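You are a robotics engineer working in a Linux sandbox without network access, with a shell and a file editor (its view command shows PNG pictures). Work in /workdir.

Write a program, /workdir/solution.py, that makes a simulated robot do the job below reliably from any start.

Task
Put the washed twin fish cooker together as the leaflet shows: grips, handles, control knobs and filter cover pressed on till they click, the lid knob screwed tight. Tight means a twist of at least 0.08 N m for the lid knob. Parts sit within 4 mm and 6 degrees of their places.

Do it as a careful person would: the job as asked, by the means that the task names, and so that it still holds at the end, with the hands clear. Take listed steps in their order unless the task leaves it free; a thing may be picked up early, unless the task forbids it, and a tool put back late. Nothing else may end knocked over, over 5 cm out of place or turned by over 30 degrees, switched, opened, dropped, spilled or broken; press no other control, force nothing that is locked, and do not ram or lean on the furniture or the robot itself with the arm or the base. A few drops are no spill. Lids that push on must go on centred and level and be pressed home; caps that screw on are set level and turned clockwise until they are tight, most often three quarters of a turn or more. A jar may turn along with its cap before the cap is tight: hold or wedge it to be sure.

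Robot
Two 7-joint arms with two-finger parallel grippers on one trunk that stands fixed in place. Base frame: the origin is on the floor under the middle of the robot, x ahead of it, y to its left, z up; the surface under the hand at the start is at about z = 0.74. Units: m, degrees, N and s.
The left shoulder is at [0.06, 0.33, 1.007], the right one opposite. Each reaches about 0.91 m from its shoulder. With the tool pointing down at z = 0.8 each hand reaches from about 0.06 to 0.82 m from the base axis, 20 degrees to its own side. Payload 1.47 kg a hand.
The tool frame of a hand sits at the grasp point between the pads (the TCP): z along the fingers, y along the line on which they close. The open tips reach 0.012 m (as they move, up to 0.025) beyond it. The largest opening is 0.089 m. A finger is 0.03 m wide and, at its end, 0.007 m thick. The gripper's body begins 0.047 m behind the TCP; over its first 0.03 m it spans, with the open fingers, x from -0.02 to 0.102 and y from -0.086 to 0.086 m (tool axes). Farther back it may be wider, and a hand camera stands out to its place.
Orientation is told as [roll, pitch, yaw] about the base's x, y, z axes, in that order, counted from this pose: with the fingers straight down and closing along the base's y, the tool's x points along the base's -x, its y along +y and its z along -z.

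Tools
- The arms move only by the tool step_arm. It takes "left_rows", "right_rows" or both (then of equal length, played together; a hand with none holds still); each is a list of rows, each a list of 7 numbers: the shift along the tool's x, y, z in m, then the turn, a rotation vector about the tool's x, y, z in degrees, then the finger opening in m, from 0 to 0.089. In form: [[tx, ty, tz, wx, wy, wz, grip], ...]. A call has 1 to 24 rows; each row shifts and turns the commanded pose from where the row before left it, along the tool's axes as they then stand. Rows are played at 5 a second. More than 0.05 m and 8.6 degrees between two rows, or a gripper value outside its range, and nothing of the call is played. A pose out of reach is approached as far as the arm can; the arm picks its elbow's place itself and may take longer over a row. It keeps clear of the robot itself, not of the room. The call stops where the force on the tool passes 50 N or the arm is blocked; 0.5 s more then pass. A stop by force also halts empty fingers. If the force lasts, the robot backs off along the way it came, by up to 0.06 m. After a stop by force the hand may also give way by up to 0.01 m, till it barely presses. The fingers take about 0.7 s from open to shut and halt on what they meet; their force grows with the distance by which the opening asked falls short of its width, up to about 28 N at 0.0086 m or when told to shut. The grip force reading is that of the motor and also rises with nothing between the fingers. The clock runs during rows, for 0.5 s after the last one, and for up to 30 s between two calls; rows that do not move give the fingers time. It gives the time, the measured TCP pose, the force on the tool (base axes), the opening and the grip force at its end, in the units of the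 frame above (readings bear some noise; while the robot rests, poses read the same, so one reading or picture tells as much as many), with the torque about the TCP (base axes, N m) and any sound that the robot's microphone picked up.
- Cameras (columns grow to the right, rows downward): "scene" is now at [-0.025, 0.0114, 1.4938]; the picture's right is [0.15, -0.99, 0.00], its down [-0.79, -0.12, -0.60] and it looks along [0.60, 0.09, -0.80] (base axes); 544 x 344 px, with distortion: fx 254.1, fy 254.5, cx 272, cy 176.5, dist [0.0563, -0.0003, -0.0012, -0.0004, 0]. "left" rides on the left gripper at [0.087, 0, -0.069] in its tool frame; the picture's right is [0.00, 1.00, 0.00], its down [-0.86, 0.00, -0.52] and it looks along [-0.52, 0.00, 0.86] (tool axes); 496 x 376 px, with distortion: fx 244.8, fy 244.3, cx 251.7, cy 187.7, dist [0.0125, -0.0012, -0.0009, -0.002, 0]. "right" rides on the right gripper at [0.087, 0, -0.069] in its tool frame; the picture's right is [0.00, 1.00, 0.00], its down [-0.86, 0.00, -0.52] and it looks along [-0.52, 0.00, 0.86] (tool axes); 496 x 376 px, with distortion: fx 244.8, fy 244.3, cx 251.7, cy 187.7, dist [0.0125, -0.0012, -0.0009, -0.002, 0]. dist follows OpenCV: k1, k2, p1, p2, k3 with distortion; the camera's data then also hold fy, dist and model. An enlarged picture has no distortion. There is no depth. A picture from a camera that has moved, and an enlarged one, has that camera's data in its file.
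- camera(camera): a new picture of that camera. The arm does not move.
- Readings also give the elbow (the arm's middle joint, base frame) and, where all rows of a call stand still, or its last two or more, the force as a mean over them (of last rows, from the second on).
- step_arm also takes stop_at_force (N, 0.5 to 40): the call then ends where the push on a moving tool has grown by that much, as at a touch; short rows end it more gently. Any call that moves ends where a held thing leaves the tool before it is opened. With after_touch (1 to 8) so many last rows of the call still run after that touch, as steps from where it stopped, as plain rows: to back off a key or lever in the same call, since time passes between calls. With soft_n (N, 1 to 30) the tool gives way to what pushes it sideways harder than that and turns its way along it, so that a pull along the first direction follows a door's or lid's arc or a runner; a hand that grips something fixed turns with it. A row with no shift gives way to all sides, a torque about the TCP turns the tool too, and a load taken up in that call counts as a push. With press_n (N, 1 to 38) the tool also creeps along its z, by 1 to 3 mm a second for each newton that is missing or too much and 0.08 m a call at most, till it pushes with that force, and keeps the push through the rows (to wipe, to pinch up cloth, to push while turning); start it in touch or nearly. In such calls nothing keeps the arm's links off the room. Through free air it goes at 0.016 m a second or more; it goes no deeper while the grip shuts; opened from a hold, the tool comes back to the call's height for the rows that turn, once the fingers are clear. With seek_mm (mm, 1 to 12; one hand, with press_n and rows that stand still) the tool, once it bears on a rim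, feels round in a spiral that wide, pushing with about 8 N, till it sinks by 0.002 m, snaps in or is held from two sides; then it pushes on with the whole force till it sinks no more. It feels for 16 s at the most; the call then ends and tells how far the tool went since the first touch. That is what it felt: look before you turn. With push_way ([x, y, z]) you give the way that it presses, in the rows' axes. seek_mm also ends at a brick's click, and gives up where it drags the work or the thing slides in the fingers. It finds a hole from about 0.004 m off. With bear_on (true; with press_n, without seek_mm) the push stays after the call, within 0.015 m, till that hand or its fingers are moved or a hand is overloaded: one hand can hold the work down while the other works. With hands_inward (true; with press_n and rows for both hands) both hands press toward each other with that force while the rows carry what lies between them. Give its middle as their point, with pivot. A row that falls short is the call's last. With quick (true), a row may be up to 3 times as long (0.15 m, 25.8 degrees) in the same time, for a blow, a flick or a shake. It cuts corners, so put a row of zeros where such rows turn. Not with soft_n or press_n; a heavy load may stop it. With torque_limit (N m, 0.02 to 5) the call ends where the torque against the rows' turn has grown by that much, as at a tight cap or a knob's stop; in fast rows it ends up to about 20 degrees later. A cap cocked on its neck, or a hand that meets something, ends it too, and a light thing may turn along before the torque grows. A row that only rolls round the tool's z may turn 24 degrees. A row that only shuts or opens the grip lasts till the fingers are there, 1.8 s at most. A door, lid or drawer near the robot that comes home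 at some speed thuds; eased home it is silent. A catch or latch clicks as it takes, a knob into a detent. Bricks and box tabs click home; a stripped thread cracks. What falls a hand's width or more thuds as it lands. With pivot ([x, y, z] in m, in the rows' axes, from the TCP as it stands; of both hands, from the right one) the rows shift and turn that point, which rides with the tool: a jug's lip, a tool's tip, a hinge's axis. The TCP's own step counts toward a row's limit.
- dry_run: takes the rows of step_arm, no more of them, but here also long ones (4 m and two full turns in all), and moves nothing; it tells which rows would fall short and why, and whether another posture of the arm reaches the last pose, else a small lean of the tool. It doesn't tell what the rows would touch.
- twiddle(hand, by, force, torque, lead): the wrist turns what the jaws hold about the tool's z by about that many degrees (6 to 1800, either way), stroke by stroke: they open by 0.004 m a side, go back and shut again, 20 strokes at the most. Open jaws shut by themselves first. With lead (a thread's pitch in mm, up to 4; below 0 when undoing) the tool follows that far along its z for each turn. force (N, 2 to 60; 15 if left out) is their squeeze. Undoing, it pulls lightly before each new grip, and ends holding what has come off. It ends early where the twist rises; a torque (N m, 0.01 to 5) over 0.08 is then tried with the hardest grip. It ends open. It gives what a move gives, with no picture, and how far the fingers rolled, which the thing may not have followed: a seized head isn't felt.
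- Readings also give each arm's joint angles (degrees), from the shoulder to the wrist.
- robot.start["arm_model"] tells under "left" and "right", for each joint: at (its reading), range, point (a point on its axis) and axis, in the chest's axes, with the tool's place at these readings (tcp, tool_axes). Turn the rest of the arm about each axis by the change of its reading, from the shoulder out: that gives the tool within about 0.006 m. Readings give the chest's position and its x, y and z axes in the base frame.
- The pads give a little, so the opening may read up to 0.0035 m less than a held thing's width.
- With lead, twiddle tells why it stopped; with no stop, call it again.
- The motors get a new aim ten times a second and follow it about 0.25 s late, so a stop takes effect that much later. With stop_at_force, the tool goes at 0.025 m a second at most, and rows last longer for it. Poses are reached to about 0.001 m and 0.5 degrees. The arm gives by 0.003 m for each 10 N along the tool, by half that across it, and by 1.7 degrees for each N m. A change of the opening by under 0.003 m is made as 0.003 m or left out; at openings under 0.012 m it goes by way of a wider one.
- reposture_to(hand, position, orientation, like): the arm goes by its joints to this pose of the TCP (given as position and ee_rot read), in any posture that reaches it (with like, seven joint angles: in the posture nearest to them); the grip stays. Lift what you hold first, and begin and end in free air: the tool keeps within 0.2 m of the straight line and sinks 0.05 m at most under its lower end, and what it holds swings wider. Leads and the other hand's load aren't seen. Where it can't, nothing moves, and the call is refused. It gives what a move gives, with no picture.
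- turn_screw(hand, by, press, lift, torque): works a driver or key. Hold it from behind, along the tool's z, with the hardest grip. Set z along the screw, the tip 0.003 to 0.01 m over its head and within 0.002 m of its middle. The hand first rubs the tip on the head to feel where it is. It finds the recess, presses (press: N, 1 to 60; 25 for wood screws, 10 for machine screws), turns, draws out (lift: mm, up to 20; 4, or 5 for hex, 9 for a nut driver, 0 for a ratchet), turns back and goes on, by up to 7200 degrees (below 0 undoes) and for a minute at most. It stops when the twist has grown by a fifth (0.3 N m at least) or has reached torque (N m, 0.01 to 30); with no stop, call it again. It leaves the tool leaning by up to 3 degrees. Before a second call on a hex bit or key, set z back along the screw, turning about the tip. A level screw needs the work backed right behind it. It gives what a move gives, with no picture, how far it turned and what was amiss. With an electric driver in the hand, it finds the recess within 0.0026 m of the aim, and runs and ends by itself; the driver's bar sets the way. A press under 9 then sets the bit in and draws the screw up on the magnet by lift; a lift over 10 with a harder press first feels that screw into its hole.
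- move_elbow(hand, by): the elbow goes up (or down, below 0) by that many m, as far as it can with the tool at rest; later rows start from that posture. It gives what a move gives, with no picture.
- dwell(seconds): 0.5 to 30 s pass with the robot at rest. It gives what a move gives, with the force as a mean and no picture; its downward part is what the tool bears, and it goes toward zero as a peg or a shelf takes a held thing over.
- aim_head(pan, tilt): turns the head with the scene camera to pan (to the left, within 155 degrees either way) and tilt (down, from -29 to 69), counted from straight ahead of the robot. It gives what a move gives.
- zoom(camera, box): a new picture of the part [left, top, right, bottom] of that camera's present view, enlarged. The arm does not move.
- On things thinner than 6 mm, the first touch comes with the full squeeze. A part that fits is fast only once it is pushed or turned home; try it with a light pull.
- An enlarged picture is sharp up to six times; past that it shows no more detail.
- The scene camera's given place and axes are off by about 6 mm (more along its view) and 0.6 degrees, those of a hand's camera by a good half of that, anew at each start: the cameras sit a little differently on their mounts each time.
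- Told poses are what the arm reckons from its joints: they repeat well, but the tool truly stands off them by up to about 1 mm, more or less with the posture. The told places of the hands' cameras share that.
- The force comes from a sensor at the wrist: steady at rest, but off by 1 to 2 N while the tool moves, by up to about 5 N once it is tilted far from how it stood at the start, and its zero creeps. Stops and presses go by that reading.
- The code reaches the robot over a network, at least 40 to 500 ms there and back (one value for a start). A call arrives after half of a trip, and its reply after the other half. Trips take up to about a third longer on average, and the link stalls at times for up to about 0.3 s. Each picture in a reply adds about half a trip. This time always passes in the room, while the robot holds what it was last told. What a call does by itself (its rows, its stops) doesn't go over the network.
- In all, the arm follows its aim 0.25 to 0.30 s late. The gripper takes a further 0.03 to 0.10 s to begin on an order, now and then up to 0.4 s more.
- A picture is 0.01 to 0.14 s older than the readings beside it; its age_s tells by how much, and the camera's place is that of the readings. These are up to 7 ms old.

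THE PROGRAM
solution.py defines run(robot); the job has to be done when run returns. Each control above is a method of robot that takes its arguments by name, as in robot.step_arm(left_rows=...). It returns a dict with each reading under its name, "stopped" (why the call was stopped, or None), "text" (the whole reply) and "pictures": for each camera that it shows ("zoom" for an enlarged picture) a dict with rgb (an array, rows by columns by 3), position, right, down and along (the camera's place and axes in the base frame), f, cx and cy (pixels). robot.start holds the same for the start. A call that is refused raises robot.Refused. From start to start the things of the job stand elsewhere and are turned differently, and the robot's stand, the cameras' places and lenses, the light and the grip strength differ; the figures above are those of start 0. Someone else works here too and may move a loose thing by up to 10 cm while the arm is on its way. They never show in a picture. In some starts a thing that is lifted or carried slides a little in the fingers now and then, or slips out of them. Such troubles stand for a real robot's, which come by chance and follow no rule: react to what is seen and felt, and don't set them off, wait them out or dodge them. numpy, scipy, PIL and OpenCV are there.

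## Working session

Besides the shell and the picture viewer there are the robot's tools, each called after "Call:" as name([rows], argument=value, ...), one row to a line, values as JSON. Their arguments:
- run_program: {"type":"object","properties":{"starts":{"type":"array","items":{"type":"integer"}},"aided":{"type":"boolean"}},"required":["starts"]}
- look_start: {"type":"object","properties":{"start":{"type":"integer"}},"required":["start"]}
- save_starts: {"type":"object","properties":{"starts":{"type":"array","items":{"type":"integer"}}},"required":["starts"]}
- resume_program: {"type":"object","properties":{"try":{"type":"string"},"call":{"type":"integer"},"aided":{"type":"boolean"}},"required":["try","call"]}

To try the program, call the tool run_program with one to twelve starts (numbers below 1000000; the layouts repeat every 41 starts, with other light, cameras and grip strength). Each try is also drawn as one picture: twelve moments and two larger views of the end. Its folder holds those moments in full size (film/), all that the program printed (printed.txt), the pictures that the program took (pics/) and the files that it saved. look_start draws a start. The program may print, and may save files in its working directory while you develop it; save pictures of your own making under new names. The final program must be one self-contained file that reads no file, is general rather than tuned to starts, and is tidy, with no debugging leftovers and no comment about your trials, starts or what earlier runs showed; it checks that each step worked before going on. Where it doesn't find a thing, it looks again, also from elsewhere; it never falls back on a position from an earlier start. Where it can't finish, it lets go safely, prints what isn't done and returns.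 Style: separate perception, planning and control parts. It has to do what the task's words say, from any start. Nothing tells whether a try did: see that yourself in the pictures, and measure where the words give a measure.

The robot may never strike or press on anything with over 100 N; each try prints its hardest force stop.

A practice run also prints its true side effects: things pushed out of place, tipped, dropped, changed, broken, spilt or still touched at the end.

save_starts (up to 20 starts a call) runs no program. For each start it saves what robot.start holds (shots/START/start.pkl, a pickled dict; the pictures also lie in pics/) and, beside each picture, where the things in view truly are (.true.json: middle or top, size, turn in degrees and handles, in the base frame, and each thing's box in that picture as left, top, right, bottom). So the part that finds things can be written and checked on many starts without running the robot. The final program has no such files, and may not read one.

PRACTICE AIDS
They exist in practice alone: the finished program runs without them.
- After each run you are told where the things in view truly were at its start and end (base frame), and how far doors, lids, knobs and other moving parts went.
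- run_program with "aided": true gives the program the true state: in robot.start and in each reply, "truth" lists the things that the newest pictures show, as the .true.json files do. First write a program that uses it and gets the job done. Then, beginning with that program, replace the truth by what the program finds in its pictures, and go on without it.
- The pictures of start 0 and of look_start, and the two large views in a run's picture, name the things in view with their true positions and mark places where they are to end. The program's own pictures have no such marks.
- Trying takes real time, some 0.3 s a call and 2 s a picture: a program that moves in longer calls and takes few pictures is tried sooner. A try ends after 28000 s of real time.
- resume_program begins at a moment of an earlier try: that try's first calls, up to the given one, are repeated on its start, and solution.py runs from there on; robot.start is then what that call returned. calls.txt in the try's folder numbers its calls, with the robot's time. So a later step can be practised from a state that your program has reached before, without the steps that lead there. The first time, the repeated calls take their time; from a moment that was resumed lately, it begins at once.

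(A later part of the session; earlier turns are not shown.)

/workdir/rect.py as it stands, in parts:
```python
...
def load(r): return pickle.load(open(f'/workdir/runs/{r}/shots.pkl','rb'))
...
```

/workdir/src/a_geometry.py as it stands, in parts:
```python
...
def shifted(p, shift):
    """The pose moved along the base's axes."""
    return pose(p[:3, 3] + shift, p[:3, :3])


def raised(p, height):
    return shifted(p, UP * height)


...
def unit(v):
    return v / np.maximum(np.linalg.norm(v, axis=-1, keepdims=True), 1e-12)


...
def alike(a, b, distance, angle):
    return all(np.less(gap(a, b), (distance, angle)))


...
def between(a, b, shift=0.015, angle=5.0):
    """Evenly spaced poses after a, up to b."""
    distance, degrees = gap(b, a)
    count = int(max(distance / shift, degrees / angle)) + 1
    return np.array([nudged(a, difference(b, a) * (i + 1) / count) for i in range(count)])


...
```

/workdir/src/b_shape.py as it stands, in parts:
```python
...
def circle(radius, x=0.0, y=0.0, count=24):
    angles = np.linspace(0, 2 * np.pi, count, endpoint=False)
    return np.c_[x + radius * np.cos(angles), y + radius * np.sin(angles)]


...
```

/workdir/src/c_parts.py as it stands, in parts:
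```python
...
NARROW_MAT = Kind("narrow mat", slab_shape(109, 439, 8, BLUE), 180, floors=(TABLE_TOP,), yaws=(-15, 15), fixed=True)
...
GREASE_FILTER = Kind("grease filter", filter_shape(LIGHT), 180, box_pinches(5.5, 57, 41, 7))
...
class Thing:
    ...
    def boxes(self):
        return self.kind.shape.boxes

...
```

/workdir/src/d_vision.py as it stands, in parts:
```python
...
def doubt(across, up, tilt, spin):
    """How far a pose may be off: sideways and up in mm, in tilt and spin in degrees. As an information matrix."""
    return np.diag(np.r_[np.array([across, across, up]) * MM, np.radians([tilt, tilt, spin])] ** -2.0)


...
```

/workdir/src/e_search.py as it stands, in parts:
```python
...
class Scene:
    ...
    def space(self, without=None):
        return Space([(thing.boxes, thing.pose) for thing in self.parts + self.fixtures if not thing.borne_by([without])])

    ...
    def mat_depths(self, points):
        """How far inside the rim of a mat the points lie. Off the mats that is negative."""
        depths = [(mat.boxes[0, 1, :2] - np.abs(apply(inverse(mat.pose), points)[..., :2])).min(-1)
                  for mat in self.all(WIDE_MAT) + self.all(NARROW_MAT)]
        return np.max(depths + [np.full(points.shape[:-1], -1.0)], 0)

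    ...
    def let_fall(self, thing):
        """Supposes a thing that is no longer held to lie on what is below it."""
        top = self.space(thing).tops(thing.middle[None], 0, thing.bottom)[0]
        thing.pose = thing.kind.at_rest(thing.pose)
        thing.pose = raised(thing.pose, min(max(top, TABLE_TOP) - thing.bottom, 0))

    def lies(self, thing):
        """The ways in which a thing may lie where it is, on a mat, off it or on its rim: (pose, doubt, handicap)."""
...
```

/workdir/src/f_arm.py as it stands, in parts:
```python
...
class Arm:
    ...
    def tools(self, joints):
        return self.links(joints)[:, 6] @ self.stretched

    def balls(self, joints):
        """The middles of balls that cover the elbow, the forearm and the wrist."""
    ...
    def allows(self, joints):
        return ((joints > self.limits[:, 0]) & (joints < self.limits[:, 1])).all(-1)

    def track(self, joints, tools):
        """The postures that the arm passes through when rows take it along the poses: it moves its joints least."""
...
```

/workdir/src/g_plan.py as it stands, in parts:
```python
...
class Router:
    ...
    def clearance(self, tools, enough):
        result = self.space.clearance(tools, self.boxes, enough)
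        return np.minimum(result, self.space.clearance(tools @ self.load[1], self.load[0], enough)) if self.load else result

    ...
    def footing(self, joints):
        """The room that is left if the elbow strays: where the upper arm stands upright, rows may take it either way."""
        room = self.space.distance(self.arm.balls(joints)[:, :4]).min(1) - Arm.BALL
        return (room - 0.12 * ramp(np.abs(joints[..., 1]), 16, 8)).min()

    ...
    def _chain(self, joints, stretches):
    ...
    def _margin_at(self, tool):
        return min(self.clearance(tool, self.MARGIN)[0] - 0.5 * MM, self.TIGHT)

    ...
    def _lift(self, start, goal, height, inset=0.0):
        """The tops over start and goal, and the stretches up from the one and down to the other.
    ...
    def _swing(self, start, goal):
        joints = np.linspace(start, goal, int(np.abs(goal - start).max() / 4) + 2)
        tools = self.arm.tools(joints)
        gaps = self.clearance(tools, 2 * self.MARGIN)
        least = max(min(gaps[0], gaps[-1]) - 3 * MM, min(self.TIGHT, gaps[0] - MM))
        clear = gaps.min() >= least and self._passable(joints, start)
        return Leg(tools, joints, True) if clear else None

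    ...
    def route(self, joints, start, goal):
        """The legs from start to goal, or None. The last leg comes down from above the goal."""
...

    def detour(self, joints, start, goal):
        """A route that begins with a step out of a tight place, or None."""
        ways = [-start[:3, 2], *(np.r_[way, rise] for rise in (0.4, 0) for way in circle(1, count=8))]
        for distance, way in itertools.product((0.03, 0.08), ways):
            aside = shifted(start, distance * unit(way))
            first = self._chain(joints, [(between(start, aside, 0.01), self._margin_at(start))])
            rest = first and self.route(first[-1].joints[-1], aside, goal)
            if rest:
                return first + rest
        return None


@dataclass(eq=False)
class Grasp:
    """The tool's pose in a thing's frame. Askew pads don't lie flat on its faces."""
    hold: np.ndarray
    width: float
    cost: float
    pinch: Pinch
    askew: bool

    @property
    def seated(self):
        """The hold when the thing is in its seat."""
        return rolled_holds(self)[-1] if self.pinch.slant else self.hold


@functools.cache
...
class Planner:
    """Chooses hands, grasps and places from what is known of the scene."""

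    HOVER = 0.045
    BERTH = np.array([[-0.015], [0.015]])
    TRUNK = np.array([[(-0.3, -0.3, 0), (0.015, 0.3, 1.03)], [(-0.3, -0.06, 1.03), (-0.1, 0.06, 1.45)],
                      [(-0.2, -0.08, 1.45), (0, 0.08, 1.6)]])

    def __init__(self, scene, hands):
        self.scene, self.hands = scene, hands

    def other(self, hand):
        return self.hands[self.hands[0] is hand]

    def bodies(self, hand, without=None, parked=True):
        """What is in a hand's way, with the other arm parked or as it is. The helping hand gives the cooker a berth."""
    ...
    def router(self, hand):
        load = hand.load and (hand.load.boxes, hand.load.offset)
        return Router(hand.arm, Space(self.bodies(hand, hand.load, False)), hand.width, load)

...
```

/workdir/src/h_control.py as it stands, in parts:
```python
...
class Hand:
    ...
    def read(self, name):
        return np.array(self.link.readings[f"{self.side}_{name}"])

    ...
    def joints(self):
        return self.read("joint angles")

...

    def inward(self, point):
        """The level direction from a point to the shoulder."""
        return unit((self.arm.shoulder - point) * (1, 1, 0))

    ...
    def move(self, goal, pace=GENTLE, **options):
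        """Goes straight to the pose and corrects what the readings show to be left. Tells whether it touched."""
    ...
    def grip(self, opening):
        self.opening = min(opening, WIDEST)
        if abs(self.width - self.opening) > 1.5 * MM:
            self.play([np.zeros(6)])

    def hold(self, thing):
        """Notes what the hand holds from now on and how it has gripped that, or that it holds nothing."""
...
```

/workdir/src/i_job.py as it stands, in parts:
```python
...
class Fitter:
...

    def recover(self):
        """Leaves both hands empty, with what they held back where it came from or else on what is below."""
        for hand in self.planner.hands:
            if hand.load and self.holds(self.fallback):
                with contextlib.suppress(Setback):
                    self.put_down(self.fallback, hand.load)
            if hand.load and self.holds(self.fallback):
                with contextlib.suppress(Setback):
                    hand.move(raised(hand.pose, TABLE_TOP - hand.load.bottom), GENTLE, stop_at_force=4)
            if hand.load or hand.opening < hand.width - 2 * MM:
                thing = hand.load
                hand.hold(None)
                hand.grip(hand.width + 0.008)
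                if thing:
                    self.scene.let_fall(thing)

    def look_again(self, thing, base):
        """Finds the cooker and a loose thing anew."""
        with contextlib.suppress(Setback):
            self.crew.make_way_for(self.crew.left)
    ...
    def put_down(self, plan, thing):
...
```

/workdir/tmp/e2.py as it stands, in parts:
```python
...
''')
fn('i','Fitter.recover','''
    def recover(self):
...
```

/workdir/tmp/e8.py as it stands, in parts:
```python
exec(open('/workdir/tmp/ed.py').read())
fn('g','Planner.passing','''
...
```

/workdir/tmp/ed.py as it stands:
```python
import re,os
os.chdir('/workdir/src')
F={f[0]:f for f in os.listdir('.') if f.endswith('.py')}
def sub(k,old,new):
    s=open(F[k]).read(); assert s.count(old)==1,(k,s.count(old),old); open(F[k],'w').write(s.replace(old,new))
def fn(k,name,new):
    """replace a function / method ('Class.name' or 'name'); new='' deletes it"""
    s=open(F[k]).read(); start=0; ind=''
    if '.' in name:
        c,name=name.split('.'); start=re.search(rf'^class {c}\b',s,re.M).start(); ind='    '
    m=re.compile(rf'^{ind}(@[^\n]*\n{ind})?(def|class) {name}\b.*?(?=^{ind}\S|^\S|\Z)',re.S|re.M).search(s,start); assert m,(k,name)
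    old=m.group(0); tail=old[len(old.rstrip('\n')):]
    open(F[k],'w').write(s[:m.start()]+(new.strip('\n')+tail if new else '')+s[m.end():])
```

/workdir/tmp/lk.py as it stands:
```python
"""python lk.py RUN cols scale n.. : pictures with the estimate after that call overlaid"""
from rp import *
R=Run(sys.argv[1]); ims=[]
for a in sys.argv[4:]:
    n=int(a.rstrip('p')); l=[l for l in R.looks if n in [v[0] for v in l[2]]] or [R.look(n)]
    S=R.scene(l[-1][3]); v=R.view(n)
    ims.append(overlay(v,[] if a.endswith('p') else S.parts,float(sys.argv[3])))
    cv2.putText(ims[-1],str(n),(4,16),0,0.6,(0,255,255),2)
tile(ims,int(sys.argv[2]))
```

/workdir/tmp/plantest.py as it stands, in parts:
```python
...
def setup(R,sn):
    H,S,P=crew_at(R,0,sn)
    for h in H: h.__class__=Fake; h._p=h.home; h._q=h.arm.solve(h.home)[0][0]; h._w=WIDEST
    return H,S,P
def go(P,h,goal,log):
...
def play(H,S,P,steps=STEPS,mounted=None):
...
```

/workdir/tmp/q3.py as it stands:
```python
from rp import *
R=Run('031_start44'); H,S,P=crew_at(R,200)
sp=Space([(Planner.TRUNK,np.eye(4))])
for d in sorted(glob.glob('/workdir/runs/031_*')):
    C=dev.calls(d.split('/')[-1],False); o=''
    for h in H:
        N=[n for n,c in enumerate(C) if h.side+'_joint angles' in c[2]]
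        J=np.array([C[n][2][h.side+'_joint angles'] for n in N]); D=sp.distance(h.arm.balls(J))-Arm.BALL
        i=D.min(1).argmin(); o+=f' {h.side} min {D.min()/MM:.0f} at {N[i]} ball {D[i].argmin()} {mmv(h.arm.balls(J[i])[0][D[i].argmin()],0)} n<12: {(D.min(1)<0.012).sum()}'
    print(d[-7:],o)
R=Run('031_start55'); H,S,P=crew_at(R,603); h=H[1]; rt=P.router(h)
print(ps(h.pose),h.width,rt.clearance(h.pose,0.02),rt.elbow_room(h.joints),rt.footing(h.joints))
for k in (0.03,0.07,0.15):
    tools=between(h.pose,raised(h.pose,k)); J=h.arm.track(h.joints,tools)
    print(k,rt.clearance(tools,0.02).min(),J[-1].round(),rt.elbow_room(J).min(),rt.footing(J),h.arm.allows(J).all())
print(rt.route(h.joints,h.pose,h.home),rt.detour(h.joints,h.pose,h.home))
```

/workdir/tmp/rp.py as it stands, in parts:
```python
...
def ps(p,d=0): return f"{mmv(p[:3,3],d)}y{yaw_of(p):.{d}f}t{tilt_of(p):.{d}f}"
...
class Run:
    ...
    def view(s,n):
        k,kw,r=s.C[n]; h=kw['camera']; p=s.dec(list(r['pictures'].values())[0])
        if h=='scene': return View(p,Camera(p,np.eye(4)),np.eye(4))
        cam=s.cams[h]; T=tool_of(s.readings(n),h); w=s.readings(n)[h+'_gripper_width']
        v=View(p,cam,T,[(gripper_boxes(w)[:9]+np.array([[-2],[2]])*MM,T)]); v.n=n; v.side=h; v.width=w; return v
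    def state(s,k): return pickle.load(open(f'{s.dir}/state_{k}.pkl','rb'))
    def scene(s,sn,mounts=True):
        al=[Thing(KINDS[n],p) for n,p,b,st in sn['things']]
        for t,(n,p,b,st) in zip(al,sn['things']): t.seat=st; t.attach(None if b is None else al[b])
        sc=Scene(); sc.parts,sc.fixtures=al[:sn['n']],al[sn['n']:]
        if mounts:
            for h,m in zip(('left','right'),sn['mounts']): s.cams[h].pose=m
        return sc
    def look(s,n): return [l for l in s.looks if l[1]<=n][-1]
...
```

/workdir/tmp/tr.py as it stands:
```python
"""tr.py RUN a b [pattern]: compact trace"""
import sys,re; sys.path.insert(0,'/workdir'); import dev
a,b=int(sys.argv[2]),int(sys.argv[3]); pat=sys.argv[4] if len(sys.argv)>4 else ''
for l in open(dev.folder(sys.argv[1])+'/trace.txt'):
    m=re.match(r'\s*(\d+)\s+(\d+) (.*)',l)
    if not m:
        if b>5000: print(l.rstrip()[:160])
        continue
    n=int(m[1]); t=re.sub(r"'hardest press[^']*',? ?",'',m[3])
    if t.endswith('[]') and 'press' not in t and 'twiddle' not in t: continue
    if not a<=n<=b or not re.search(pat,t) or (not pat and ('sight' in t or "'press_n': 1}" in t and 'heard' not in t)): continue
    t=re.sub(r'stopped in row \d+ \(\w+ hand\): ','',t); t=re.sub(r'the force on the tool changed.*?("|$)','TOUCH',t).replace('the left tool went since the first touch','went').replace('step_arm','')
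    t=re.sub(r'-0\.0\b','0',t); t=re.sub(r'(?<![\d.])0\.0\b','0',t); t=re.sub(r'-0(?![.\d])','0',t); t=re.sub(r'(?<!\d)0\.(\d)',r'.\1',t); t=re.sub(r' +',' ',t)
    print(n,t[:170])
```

```bash
cd /workdir/tmp && cat > e1.py <<'EOF'
exec(open('/workdir/tmp/ed.py').read())
sub('g','''    TRUNK = np.array([[(-0.3, -0.3, 0), (0.015, 0.3, 1.03)], [(-0.3, -0.06, 1.03), (-0.1, 0.06, 1.45)],
                      [(-0.2, -0.08, 1.45), (0, 0.08, 1.6)]])
''','''    TRUNK = np.array([[(-0.2, -0.3, 0), (0.01, 0.3, 0.98)], [(-0.3, -0.06, 0.98), (-0.17, 0.06, 1.45)],
                      [(-0.2, -0.08, 1.45), (0, 0.08, 1.6)]])
''')
fn('g','Router.detour','''
    def detour(self, joints, start, goal):
        """A route that begins with a step out of a tight place, and if need be with a swing from there, or None."""
        ways = [-start[:3, 2], UP, *(np.r_[way, rise] for rise in (0.4, 0) for way in circle(1, count=8))]
        steps = (self._chain(joints, [(between(start, shifted(start, distance * unit(way)), 0.01), self._margin_at(start))])
                 for distance, way in itertools.product((0.03, 0.08), ways))
        steps = list(filter(None, steps))
        swings = (step + [self._swing(step[0].joints[-1], via)] for step in steps for via in self.arm.vias)
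        for first in filter(all, itertools.chain(steps, swings)):
            rest = self.route(first[-1].joints[-1], first[-1].tools[-1], goal)
            if rest:
                return first + rest
        return None
''')
EOF
python e1.py; cd /workdir/tmp; cat >> q3.py <<'EOF'
t=time.time(); L=rt.detour(h.joints,h.pose,h.home); print(time.time()-t,[(l.swing,ps(l.tools[-1]),rt.clearance(l.tools,0.03).min().round(3)) for l in L or []])
EOF
sed -i 's/^print(rt.route(h.joints,h.pose,h.home),rt.detour.*//' q3.py; python q3.py | cut -c1-350; cat plantest.py
```

```text
start44  left min 38 at 258 ball 0 (-245 340 1054) n<12: 0 right min 74 at 9 ball 1 (-143 -189 1191) n<12: 0
start46  left min 72 at 20 ball 0 (-92 163 1216) n<12: 0 right min 74 at 8 ball 1 (-143 -188 1191) n<12: 0
start48  left min 72 at 18 ball 0 (-92 162 1216) n<12: 0 right min -31 at 1207 ball 11 (-2 -152 1006) n<12: 60
start49  left min 72 at 19 ball 0 (-92 162 1216) n<12: 0 right min 43 at 294 ball 1 (-67 -59 1080) n<12: 0
start50  left min 72 at 19 ball 0 (-92 163 1216) n<12: 0 right min 73 at 409 ball 1 (-97 -167 1216) n<12: 0
start51  left min 71 at 20 ball 0 (-92 162 1216) n<12: 0 right min 23 at 106 ball 1 (-97 -93 1125) n<12: 0
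start52  left min 70 at 332 ball 0 (-93 161 1214) n<12: 0 right min 51 at 375 ball 1 (-119 -155 1187) n<12: 0
start53  left min 71 at 18 ball 0 (-92 162 1216) n<12: 0 right min 59 at 271 ball 1 (-54 -60 1101) n<12: 0
start55  left min 72 at 19 ball 0 (-92 163 1217) n<12: 0 right min -62 at 603 ball 7 (-2 -108 975) n<12: 8
start56  left min 72 at 19 ball 0 (-93 163 1216) n<12: 0 right min 49 at 278 ball 1 (-104 -143 1189) n<12: 0
start59  left min 70 at 18 ball 0 (-92 160 1214) n<12: 0 right min 74 at 8 ball 1 (-143 -188 1190) n<12: 0
start60  left min 28 at 319 ball 2 (-132 136 1125) n<12: 0 right min 57 at 372 ball 1 (-61 -93 1163) n<12: 0
(287 -100 784)y179t110 0.0391 [0.00627471] [-0.0617171] 0.02882887236919459
0.03 0.006641156426478673 [ 108.   44.   -8.  155.   93.  -62. -160.] -0.056215095964312935 0.03290275793705507 True
0.07 0.006900757141888678 [ 108.   34.   -9.  157.   96.  -63. -168.] -0.05593485876860161 0.034664785670356656 False
0.15 0.006898115079311311 [ 108.   14.  -11.  159.  101.  -68. -188.] -0.055960879124611264 0.034500794792382085 False
0.29889440536499023 []
"""python plantest.py RUN.. : plan every step offline from the surveyed state, with routes as at run time"""
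from rp import *
SK=[]
class Fake(Hand):
    pose=property(lambda s:s._p); joints=property(lambda s:s._q); width=property(lambda s:s._w)
    def at(s,legs): s._p,s._q=legs[-1].tools[-1],legs[-1].joints[-1]
def setup(R,sn):
    H,S,P=crew_at(R,0,sn)
    for h in H: h.__class__=Fake; h._p=h.home; h._q=h.arm.solve(h.home)[0][0]; h._w=WIDEST
    return H,S,P
def go(P,h,goal,log):
    r=P.router(h); legs=None
    if h.load:
        t=time.time(); legs=r.skimming(h.joints,h.pose,goal); SK.append((h.load.kind.name,legs,r,time.time()-t))
        if not legs: log.append('NOSKIM')
    legs=legs or r.route(h.joints,h.pose,goal)
    if not legs:
        legs=r.detour(h.joints,h.pose,goal); log.append('DETOUR' if legs else 'NOROUTE')
    if legs: h.at(legs)
    else: h._p=goal; h._q=h.arm.solve(goal)[0][0]
def play(H,S,P,steps=STEPS,mounted=None):
    mounted=mounted or []; out=[]
    for step in steps:
        base=[t for t in S.all(HOUSING)+mounted if t.kind is step.base][step.which]
        th=min((t for t in S.all(step.part) if t not in mounted),key=lambda t:np.linalg.norm(t.middle-H[0].arm.shoulder))
        seat=base.pose@pose(np.array(step.seat)*MM); log=[]; t0=time.time()
        for moves in range(5):
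            try: p=P.transfer(th,step,seat,moves<2)
            except Setback as e: log.append('FAIL '+str(e)[:14]); break
            h=p.hand; o=P.other(h); log.append(h.side[0]+('' if p.final else 'p' if p.taken_by else 's')+('%d'%(180-tilt_of(th.pose@p.grasp.hold)) if tilt_of(th.pose@p.grasp.hold)<150 else ''))
            if not alike(o.pose,o.home,.01,5): go(P,o,o.home,log)
            h._w=p.opening; g=th.pose@p.grasp.hold; hv=pose((0,0,-P.HOVER)); go(P,h,g@hv,log)
            h._q=h.arm.track(h._q,between(g@hv,g))[-1]; h._p=g; h._w=p.grasp.width; h.hold(th)
            if p.taken_by:
                go(P,h,p.place@p.grasp.hold,log); h.hold(None); o._w=p.taken_by.width+.012
                go(P,o,th.pose@p.taken_by.hold@pose((0,0,-.1)),log); g=th.pose@p.taken_by.hold; o._q=o.arm.track(o._q,between(o._p,g))[-1]; o._p=g; o.hold(th)
                g=h._p@pose((0,0,-.1)); h._q=h.arm.track(h._q,between(h._p,g))[-1]; h._p=g; go(P,h,h.home,log)
                p=P.standing(o,th,[(0,p.taken_by,o._w)],step,P.seatings(th,step,seat)); h=o
                if not p: log.append('FAIL stand'); o.hold(None); break
            go(P,h,raised(p.place,step.hover if p.final else .02)@p.grasp.hold,log); h.hold(None); th.pose=p.place
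            g=p.place@p.grasp.seated@hv; h._q=h.arm.track(h._q,between(h._p,g))[-1]; h._p=g; h._w=min(p.opening,p.grasp.width+.008)
            if p.final: break
        else: log.append('FAIL loop')
        th.attach(base); th.offset=th.seat=pose(np.array(step.seat)*MM); mounted.append(th)
        if th.kind in FLOATING and not P.regrip([th]): log.append('NOREGRIP')
        if th.kind is COVER:
            log+=['NOREGRIP '+t.kind.name for t in mounted if t.kind in(HANDLE,COVER) and not P.regrip([t])]
        out.append('+'.join(log)+(f'({time.time()-t0:.0f}s)' if time.time()-t0>8 else ''))
    return out
def surveyed(r):
    R=Run(r); H,S,P=setup(R,first_state(R))
    return R,H,S,P
if __name__=='__main__':
    for r in sys.argv[1:]:
        R,H,S,P=surveyed(r); print(r[-2:],' '.join(play(H,S,P)),flush=True)
        if len(sys.argv)==2:
            ims=[]
            for name,legs,r,t in SK:
                g=np.indices((200,170)).transpose(1,2,0)[::-1,::-1]*(0.004,0.007)+(0.15,-0.45)
                im=cv2.cvtColor((np.clip((r.space.tops(g,0,1.02)-0.70)/0.22,0,1)*255).astype('u1'),cv2.COLOR_GRAY2BGR)
                for l in legs or []:
                    for p,b in zip((l.tools@np.r_[r.pivot,1])[:,:3],l.tools):
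                        z=apply(b@r.load[1],corners(r.load[0]))[...,2].min()-0.74
                        cv2.circle(im,(int(169-(p[1]+0.45)/0.007),int(199-(p[0]-0.15)/0.004)),1,(0,int(255*(1-min(z/0.15,1))),int(255*min(z/0.15,1))),-1)
                cv2.putText(im,f'{name} {t:.1f}',(2,12),0,0.4,(255,255,0)); ims.append(im)
            tile(ims,8)
```

```bash
cd /workdir/tmp && cat > e1.py <<'EOF'
exec(open('/workdir/tmp/ed.py').read())
fn('i','Crew.park','''
    def park(self, hand):
        """Takes a hand home. One that is hemmed in feels its way up first."""
        if alike(hand.pose, hand.home, 0.01, 5):
            return
        try:
            self.go(hand, hand.home)
        except Setback:
            hand.move(raised(hand.pose, 0.1), GENTLE, stop_at_force=4)
            self.go(hand, hand.home)
''')
EOF
python e1.py; cd /workdir/tmp; nproc; ls ../runs | grep -E "^0(29|30|31)" | tr '\n' ' '; cat > pt.sh <<'EOF'
#!/bin/bash
cd /workdir/tmp
printf '%s\n' 029_start41 029_start42 029_start43 031_start44 029_start45 031_start46 030_start47 031_start48 031_start49 031_start50 031_start51 031_start52 031_start53 030_start54 031_start55 031_start56 030_start57 030_start58 031_start59 031_start60 | OMP_NUM_THREADS=1 OPENBLAS_NUM_THREADS=1 xargs -P $(nproc) -n 2 python plantest.py | sort
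EOF
chmod +x pt.sh; time ./pt.sh
```

```text
2
029_start41 029_start42 029_start43 029_start44 029_start45 029_start46 029_start47 029_start48 029_start49 029_start50 030_start44 030_start47 030_start51 030_start52 030_start53 030_start54 030_start55 030_start56 030_start57 030_start58 030_start59 030_start60 031_start44 031_start46 031_start48 031_start49 031_start50 031_start51 031_start52 031_start53 031_start55 031_start56 031_start59 031_start60 41 l l l l l ls+l l rs+NOSKIM+l l l ls+l ls+l l rs+l rs+l rs+l rs+l
42 l ls+l l l l ls+NOSKIM+l ls+NOSKIM+l rs+l l l l rs+l l rs+l rs+l rp+NOSKIM+l rs+l
43 l ls+NOSKIM+l l l l l l rs+l ls32+l l l ls+l l rs+l rs+l rs+l rs+l
44 l ls+l ls+NOSKIM+l l l ls+NOSKIM+l l rs+l l l l l l rs+l rs+l rp+NOSKIM+NOSKIM+l rs+l
45 l l l l l l l rs+l l l l l ls+NOSKIM+l+NOSKIM rs+NOSKIM+l rs+l rs+l+DETOUR rs+l
46 l l l l l l l rs+l l l l l l rs+l rs+l rs+l rs+l
47 l l l l l l l rs+l l l l rs+l l rs+l rs+l rp30+NOSKIM+NOSKIM+l rs+l
48 ls+l ls+l l l l l ls+NOSKIM+l rs+l+DETOUR l l l l l rs+l rs+l rs+ls+DETOUR+NOSKIM+l rs+l
49 l l l l l l l rs+l l l l l l rs+l rs+l rs+l+DETOUR rs+l
50 l l l l l ls+NOSKIM+l l rs+l l l l rs+NOSKIM+l l rs+l rs+l rs+l+DETOUR rs+l
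51 ls+l rs+l ls+NOSKIM+l l l l ls+NOSKIM+l ls49+l l l l rs+l l rs+l rs+l rs+l+DETOUR rs+l
52 l ls+l l l l l l l l l l l l rs+l rs+l+DETOUR rs+l+DETOUR rs+l
53 l l l l l l l rs+l l rs+l rs+l rs+l l rs+l rs+l rs+l rs+l
54 ls+l ls+l l l l l l rs+l l l l l l rs+l rs+l rs+l rs+l
55 l l l l l ls+l l rs+l l l l ls+l l rs+l rs+l rs+ls+DETOUR+NOSKIM+l rs+l
56 l l l l l l l l l l l l l rs+l rs+l rp+NOSKIM+NOSKIM+l rs+l
57 l l ls+NOSKIM+l l l l ls+NOSKIM+l rs+l l l ls+l ls+l l rs+l rs+l+DETOUR rs+l+DETOUR rs+l
58 l l l l l l l rs+l l rs+l rs+l rs+l l rs+l rs+l rs+l rs+l
59 l ls+NOSKIM+l l l l l l rs+NOSKIM+l l l l l l rs+l rs+l rs+l+DETOUR rs+l
60 l ls+NOSKIM+l l l l ls+l l rs+l l l l l l rs+l rs+l rs+l+DETOUR rs+l
real	5m2.911s
user	9m30.184s
sys	0m12.334s
```

```bash
cd /workdir/tmp && cat > q4.py <<'EOF'
from plantest import *
import plantest
R=Run('031_start49'); H,S,P=setup(R,R.state(13))
old=plantest.go
def go2(P,h,goal,log):
    n=len(log); p0,q0=h.pose,h.joints; r=P.router(h); old(P,h,goal,log)
    if 'DETOUR' in log[n:]:
        print(h.side,ps(p0),q0.round(),'->',ps(goal),h.load)
        for rise,inset in((0,0),(0,.12),(.07,0)):
            _,up,down=r._lift(p0,goal,1.02+rise,inset); J=h.arm.track(q0,up[0]); B=r.space.distance(h.arm.balls(J))-Arm.BALL
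            print(r.clearance(up[0],.02).min(),up[1],J[-1].round(),B.min(),np.unravel_index(B.argmin(),B.shape),h.arm.balls(J)[np.unravel_index(B.argmin(),B.shape)].round(3),h.arm.allows(J).all(),r.footing(J),r.footing(q0))
plantest.go=go2
mounted=[t for t in S.parts if t.base is not None]
print(play(H,S,P,STEPS[13:16],mounted))
EOF
python q4.py
```

```text
right (450 -100 831)y-30t180 [ 48.   9. -18. 131.   4.  41.  57.] -> (500 -240 1557)y-17t90 None
0.02 0.002 [ 49.  -5. -18. 114.  -2.  71.  62.] 0.09572618865725807 (np.int64(12), np.int64(0)) [ 0.129 -0.391  1.301] True -0.024273811342741924 0.04382562203387813
0.02 0.002 [ 54.   9. -13.  97.   2.  74.  70.] 0.11977137712470504 (np.int64(4), np.int64(0)) [ 0.151 -0.367  1.299] True -0.00022862287529495928 0.04382562203387813
0.02 0.002 [ 49.  -5. -18. 102.  -2.  83.  62.] 0.09457896427404161 (np.int64(14), np.int64(0)) [ 0.128 -0.392  1.301] True -0.025421035725958385 0.04382562203387813
['rs+l', 'rs+l', 'rs+l+DETOUR']
```

```bash
cd /workdir/tmp && cat > e1.py <<'EOF'
exec(open('/workdir/tmp/ed.py').read())
fn('i','Fitter.recover','''
    def recover(self):
        """Leaves both hands empty, with what they held back where it came from or else on what is below."""
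        for hand in self.planner.hands:
            if hand.load and hand.clamps and hand is self.fallback.hand:
                with contextlib.suppress(Setback):
                    self.put_down(self.fallback, hand.load)
            if hand.load and hand.clamps:
                with contextlib.suppress(Setback):
                    hand.move(raised(hand.pose, TABLE_TOP - 0.02 - hand.load.bottom), GENTLE, stop_at_force=4)
            thing, opening = hand.load, hand.width + 0.008
            if thing and hand.clamps:
                opening = max(opening, self.fallback.opening)
            if thing or hand.clamps:
                hand.hold(None)
                hand.grip(opening)
            if thing:
                self.scene.let_fall(thing)
''')
sub('h','''    def inward(self, point):''','''    @property
    def clamps(self):
        """Whether something keeps the fingers from closing as far as they are told."""
        return self.width > self.opening + 2 * MM

    def inward(self, point):''')
EOF
python e1.py; cd /workdir/tmp; python tr.py 031_start49 470 520 | cut -c1-150 | head -40; python lk.py 031_start49 2 1.3 476 476p
```

```text
476  measure grease filter .80 (689 -179 745)y0t9 (-2.0 2.4 -2.7)[-9.3 .3 .5] ERR(-1 2 -2)y0t9/0
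476 SETBACK no hand can take the grease filter where it lies
483  gauge housing .70 (-.2 -.1 0)[0 0 0]ERR(1 -1 1)y0t0/0
483  gauge pot .56 (.2 0 0)[0 0 0]ERR(1 0 0)y0t0/0 due (.6 .1 0)[0 0 .6]
483  gauge guard .17 (0 0 0)[0 0 0]ERR(-3 0 0)y0t0/0 due (-.6 -2.2 0)[0 0 -.1]
483  gauge basket .61 (-.1 -.1 0)[0 0 0]ERR(1 0 0)y0t0/0 due (.4 -.2 0)[0 0 -.4]
483  gauge basket .70 (-.2 -.1 0)[0 0 0]ERR(1 0 0)y0t0/0 due (-.4 0 0)[0 0 -.2]
483  gauge lid .85 (-.2 0 0)[0 0 0]ERR(0 0 -1)y0t0/0 due (.1 -.2 0)[0 0 .5]
498  HUNT .16 grease filter .90 (690 -180 748)y0t3 ERR(0 0 0)y0t3/0 3s
513  HUNT .03 grease filter .80 (690 -180 748)y0t7 ERR(1 0 0)y0t7/0 4s
513  plan right stage hold (0 2 25)y-90t175 tilt 2 open 79/57 to (500 -50 748)y0t0 1.1s
520  measure grease filter .79 (689 -179 745)y0t10 (-1.2 .8 -2.8)[-17.0 .1 .3] ERR(-1 2 -2)y0t10/0
520 SETBACK no hand can take the grease filter where it lies
```

View /workdir/tmp/m.png

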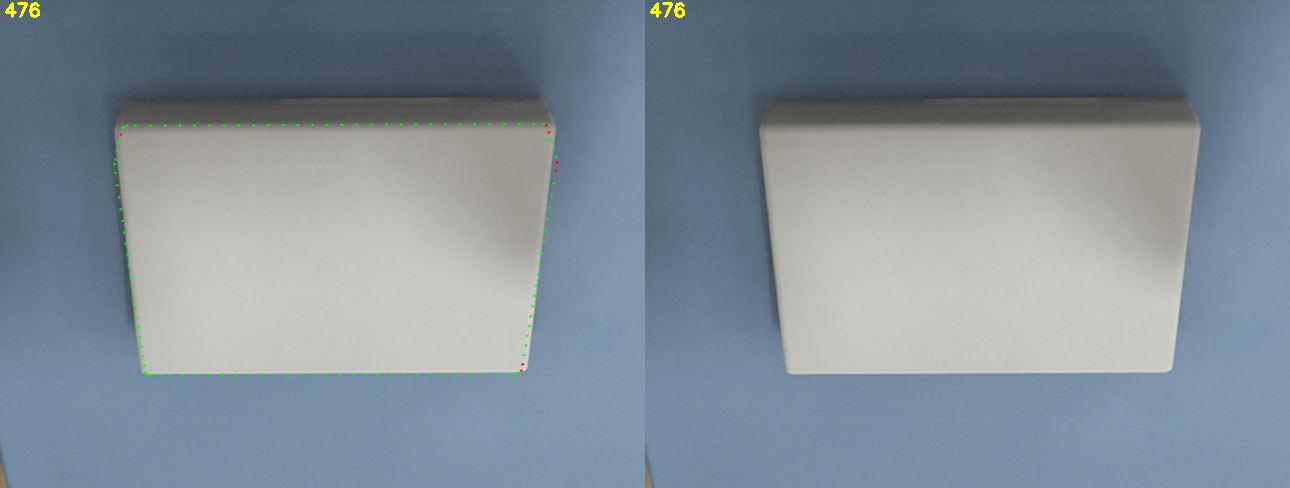

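```bash
cd /workdir && sed -n '/^def showing_edges/,$p' src/d_vision.py
```

```text
def showing_edges(shape, eye):
    """The edge points that show from an eye in the shape's frame: rows, places, outward directions, shades."""
    to_eye = unit(eye - shape.rows[:, :3])
    along, a, b = ((shape.rows[:, i:i + 3] * to_eye).sum(1) for i in (3, 6, 9))
    shown = ((a > 0) != (b > 0)) | ((shape.rows[:, 14] > 0) & (np.minimum(a, b) > 0.15))
    shown &= np.abs(along) < 0.97
    rows, inner = shape.rows[shown], (np.minimum(a, b) > 0)[shown, None]
    face_a, face_b = rows[:, 6:9], rows[:, 9:12]
    across = unit(np.cross(rows[:, 3:6], to_eye[shown]))
    across *= np.sign(dot(across, face_a + np.where(inner, -face_b, face_b)))
    points = rows[:, :3] + rows[:, 12:13] * np.where(inner, unit(face_a + face_b), across)
    shades = np.where((inner & (dot(face_a, face_b) < 0.9))[:, 0], 0, rows[:, 13])
    unrounded = rows[:, :3] + 1.42 * rows[:, 12:13] * unit(face_a + face_b)
    keep = ~hidden(unrounded + 0.4 * MM * across, eye, shape.boxes, 0.3 * MM)
    return rows[keep], points[keep], across[keep], shades[keep]


class Edges:
    """The edge points of a thing that a view should show."""

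    def __init__(self, thing, view, others):
        self.thing, self.view, place = thing, view, thing.pose
        rows, points, across, shades = showing_edges(thing.kind.shape, apply(inverse(place), view.eye))
        keep = view.shows(apply(place, points), [other for other in others if other is not thing])
        self.local, self.along, self.across, self.shades = points[keep], rows[keep, 3:6], across[keep], shades[keep]

    def measure(self, reach):
        """Looks across each point for the picture's edge, within the reach.

        Returns the points, their gradients, the edges' offsets and how much each is to be trusted.
        """
        view, place = self.view, self.thing.pose
        points = apply(place, self.local)
        pixels, depths = view.project(points)
        along, outward = (view.project(apply(place, self.local + 1e-4 * way))[0] - pixels
                          for way in (self.along, self.across))
        along = unit(along)
        normals = along[:, ::-1] * (1, -1)
        normals *= np.sign(dot(normals, outward))
        scale = view.f / depths
        reaches = np.clip(reach * scale, 1.6, 40)[:, None]
        steps = np.arange(-np.ceil(reaches.max()) - 2, np.ceil(reaches.max()) + 3)
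        line = pixels[:, None] + steps[:, None] * normals[:, None]
        colours = np.array([view.sample(view.smooth, line + k * along[:, None]) for k in (-1.5, 0, 1.5)])
        before, on, after = colours - colours.mean(3, keepdims=True) * (self.shades == SHINY)[:, None, None]
        profile = (before + on + after) / 3
        slope, askew = (profile[:, 2:] - profile[:, :-2]) / 2, (after - before)[:, 1:-1] / 3
        strength = np.sqrt((slope ** 2).mean(2))
        straight = ramp(np.sqrt((askew ** 2).mean(2)) / (strength + 1e-3), 0.8, 0.35)[:, 1:-1]
        strength *= np.where(slope.mean(2) * self.shades[:, None] < -0.3 * strength, 0.2, 1.0)
        left, middle, right, steps = strength[:, :-2], strength[:, 1:-1], strength[:, 2:], steps[2:-2]
        near = steps / reaches
        merit = np.sqrt(middle) * np.exp(-0.7 * near ** 2) * straight
        merit *= (middle >= left) & (middle > right) & (np.abs(near) <= 1)
        best = (np.arange(len(merit)), merit.argmax(1))
        bend = np.minimum(left[best] - 2 * middle[best] + right[best], -1e-6)
        offsets = steps[best[1]] + np.clip((left[best] - right[best]) / (2 * bend), -0.5, 0.5)
        trust = (merit[best] > 0) * straight[best] * ramp(middle[best], 0.8, 3.5)
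        trust *= ramp((offsets / reaches[:, 0]) ** 2, 1, 0) ** 2
        noise = 3 * np.hypot(0.5, 0.3 * MM * scale)
        return points, view.gradient(pixels, normals) / (depths * noise)[:, None], offsets / noise, trust


def doubt(across, up, tilt, spin):
    """How far a pose may be off: sideways and up in mm, in tilt and spin in degrees. As an information matrix."""
    return np.diag(np.r_[np.array([across, across, up]) * MM, np.radians([tilt, tilt, spin])] ** -2.0)


def doubt_at_pads(place, tool, width, shifts, turns):
    """The doubt of a pose, given in mm and degrees along the tool's axes for the point between the pads."""
    pads = apply(tool, (0, 0, tip_reach(width) - 0.008)) - place[:3, 3]
    to_tool = block_diag(tool[:3, :3].T, tool[:3, :3].T)
    to_tool[:3, 3:] = tool[:3, :3].T @ np.cross(np.eye(3), pads).T
    return to_tool.T @ np.diag(np.r_[np.array(shifts) * MM, np.radians(turns)] ** -2.0) @ to_tool


VAST, WIDE, NARROW = (12, 10, 8, 6, 4, 3, 2, 1.5, 1), (6, 5, 4, 3, 2, 1.5, 1, 1), (2.5, 2, 1.5, 1, 1)


def fit(doubts, views, things, reaches):
    """Moves the keys of doubts till the edges of the things meet those in the views.

    A key is a camera, or a thing that moves with what is fixed to it. Returns the share of each thing's edges that was found.
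    """
    columns = {item: np.arange(6 * i, 6 * i + 6) for i, item in enumerate([*doubts, *views])}
    prior = block_diag(*doubts.values(), *[doubt(0.5, 0.5, 0.07, 0.07)] * len(views))
    starts, state = {item: item.pose for item in doubts}, np.zeros(len(prior))
    movers = [item for item in doubts if isinstance(item, Thing)]
    for number, reach in enumerate(reaches):
        if number % 3 == 0:
            sights = [(bearer, Edges(rider, view, things)) for rider in dict.fromkeys([*movers, *things])
                      if (bearer := rider.borne_by(movers, True)) for view in views]
            sights = [(thing, edges) for thing, edges in sights if len(edges.local) > 3]
        matrix, vector, found = prior.copy(), -prior @ state, {thing: [np.zeros(4)] for thing in movers}
        for thing, edges in sights:
            view = edges.view
            points, gradients, offsets, trust = edges.measure(reach * MM)
            by_view = -np.c_[gradients, np.cross(points - view.eye, gradients)]
            blocks = {thing: np.c_[gradients, np.cross(points - thing.pose[:3, 3], gradients)], view: by_view}
            if view.camera in doubts:
                blocks[view.camera] = (by_view.reshape(-1, 3) @ view.carrier[:3, :3]).reshape(-1, 6)
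            jacobian, index = np.hstack(list(blocks.values())), np.concatenate([columns[item] for item in blocks])
            matrix[np.ix_(index, index)] += jacobian.T @ (jacobian * trust[:, None])
            vector[index] += jacobian.T @ (offsets * trust)
            found[thing].append(trust)
        state += np.linalg.solve(matrix, vector)
        for item in doubts:
            item.pose = nudged(starts[item], state[columns[item]])
        for view in views:
            view.place(state[columns[view]])
    for view in views:
        view.place()
    return {thing: np.concatenate(trusts).mean() for thing, trusts in found.items()}


def fit_best(thing, guesses, views, things, plausible=lambda place: True):
    """Fits a thing from each guess (pose, doubt, reaches, handicap) and keeps the best. Returns its share found."""
    results = []
    for thing.pose, its_doubt, reaches, handicap in guesses:
        share = fit({thing: its_doubt}, views, things, reaches)[thing]
        results.append((share * (1 - handicap) - (not plausible(thing.pose)), share, thing.pose))
    _, share, thing.pose = max(results, key=lambda result: result[0])
    return share


def beside(place, distance=4 * MM, count=4):
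    """Poses a little to each side, from which a fit can get past a like edge next to the right one."""
    return [place @ pose((*shift, 0)) for shift in circle(distance, count=count)]


def leaning(place, angle=20):
    """The pose leant to each of its sides."""
    return [place @ pose(rotation=turn((*axis, 0), angle)) for axis in circle(1, count=4)]


def calibrate_on_fingers(camera, views):
    """Finds where a hand's camera sits from the open fingers in its views."""
    fingers, views = Thing(FINGERS, np.eye(4)), [view.in_carrier() for view in views]
    doubts = {fingers: doubt(0.01, 0.01, 0.01, 0.01), camera: doubt(4, 4, 0.3, 0.3)}
    told, results = camera.pose, []
    for shift in (0, -5, 5):
        camera.pose = shifted(told, (shift * MM, 0, 0))
        for view in views:
            view.place()
        results.append((fit(doubts, views, [], VAST)[fingers], camera.pose))
    camera.pose = max(results, key=lambda result: result[0])[1]


def colour_match(thing, views, things):
    """How well the thing's spots show their colours, from 0 to 1."""
    shape, matches = thing.kind.shape, [np.full(1, 0.5)]
    if not len(shape.spots):
        return 1.0
    points = apply(thing.pose, shape.spots)
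    for view in views:
        classes = colour_classes(view.sample(view.rgb, view.project(points)[0][None])[0], view.white)
        shown = view.shows(points, [other for other in things if other is not thing])
        matches.append(classes[shown, shape.colours[shown]])
    return np.concatenate(matches).mean()


def showing_through(thing, views, things):
    """The share of the edges that still show although the thing should hide them."""
    others, trusts = [other for other in things if other is not thing], [np.zeros(8 * len(views))]
    for other, view in itertools.product(others, views):
        if Space([(other.hull, other.pose)]).distance(thing.middle) < 0.06:
            edges = Edges(other, view, others)
            behind = ~view.shows(apply(other.pose, edges.local), [thing])
            if behind.any():
                trusts.append(edges.measure(MM)[3][behind])
    return np.concatenate(trusts).mean() if views else 0.0
```

```bash
cd /workdir/tmp && cat > q5.py <<'EOF'
from rp import *
R=Run('031_start49'); S=R.scene(R.look(470)[3]); V=[R.view(n) for n in (475,476)]
th=S.all(GREASE_FILTER)[0]; print(ps(th.pose),[ps(m.pose) for m in S.all(NARROW_MAT)],S.mat_depths(th.middle))
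free = doubt(4, 3, np.degrees(0.005 / np.ptp(th.boxes[..., :2])), 6)
print(fit({th:free},V,S.parts,WIDE)[th],ps(th.pose,1)); p0=th.pose
for place,d,hc in S.lies(th)+[(p0,free,0.35)]:
    th.pose=place; s=fit({th:d},V,S.parts,WIDE)[th]; print(ps(place,1),'->',ps(th.pose,1),round(s,2),hc)
EOF
python q5.py; sed -n '/^def filter_shape/,/^def cover/p' ../src/c_parts.py
```

```text
(691 -181 748)y-0t0 ['(690 -208 740)y0t0'] 0.05338549248518499
0.8324544051148254 (689.4 -179.0 745.5)y0.0t9.3
(689.4 -179.0 748.0)y0.1t0.0 -> (689.5 -177.9 747.9)y-0.1t0.0 0.5 0.0
(689.4 -179.0 740.0)y0.1t0.0 -> (689.5 -176.8 740.1)y0.6t0.0 0.34 0.3
(689.4 -179.0 745.5)y0.0t9.3 -> (689.4 -178.9 745.4)y0.0t9.3 0.83 0.35
def filter_shape(colour):
    s = Shape(2)
    s.block(-28.4, 28.4, -20.3, 20.3, 0, 8.8, 0.8, shade=1 if colour == DARK else 0)
    s.tint(colour, (-22, -8, 8, 22), (-14, 0, 14), 8)
    return s


def cover_shape():
```

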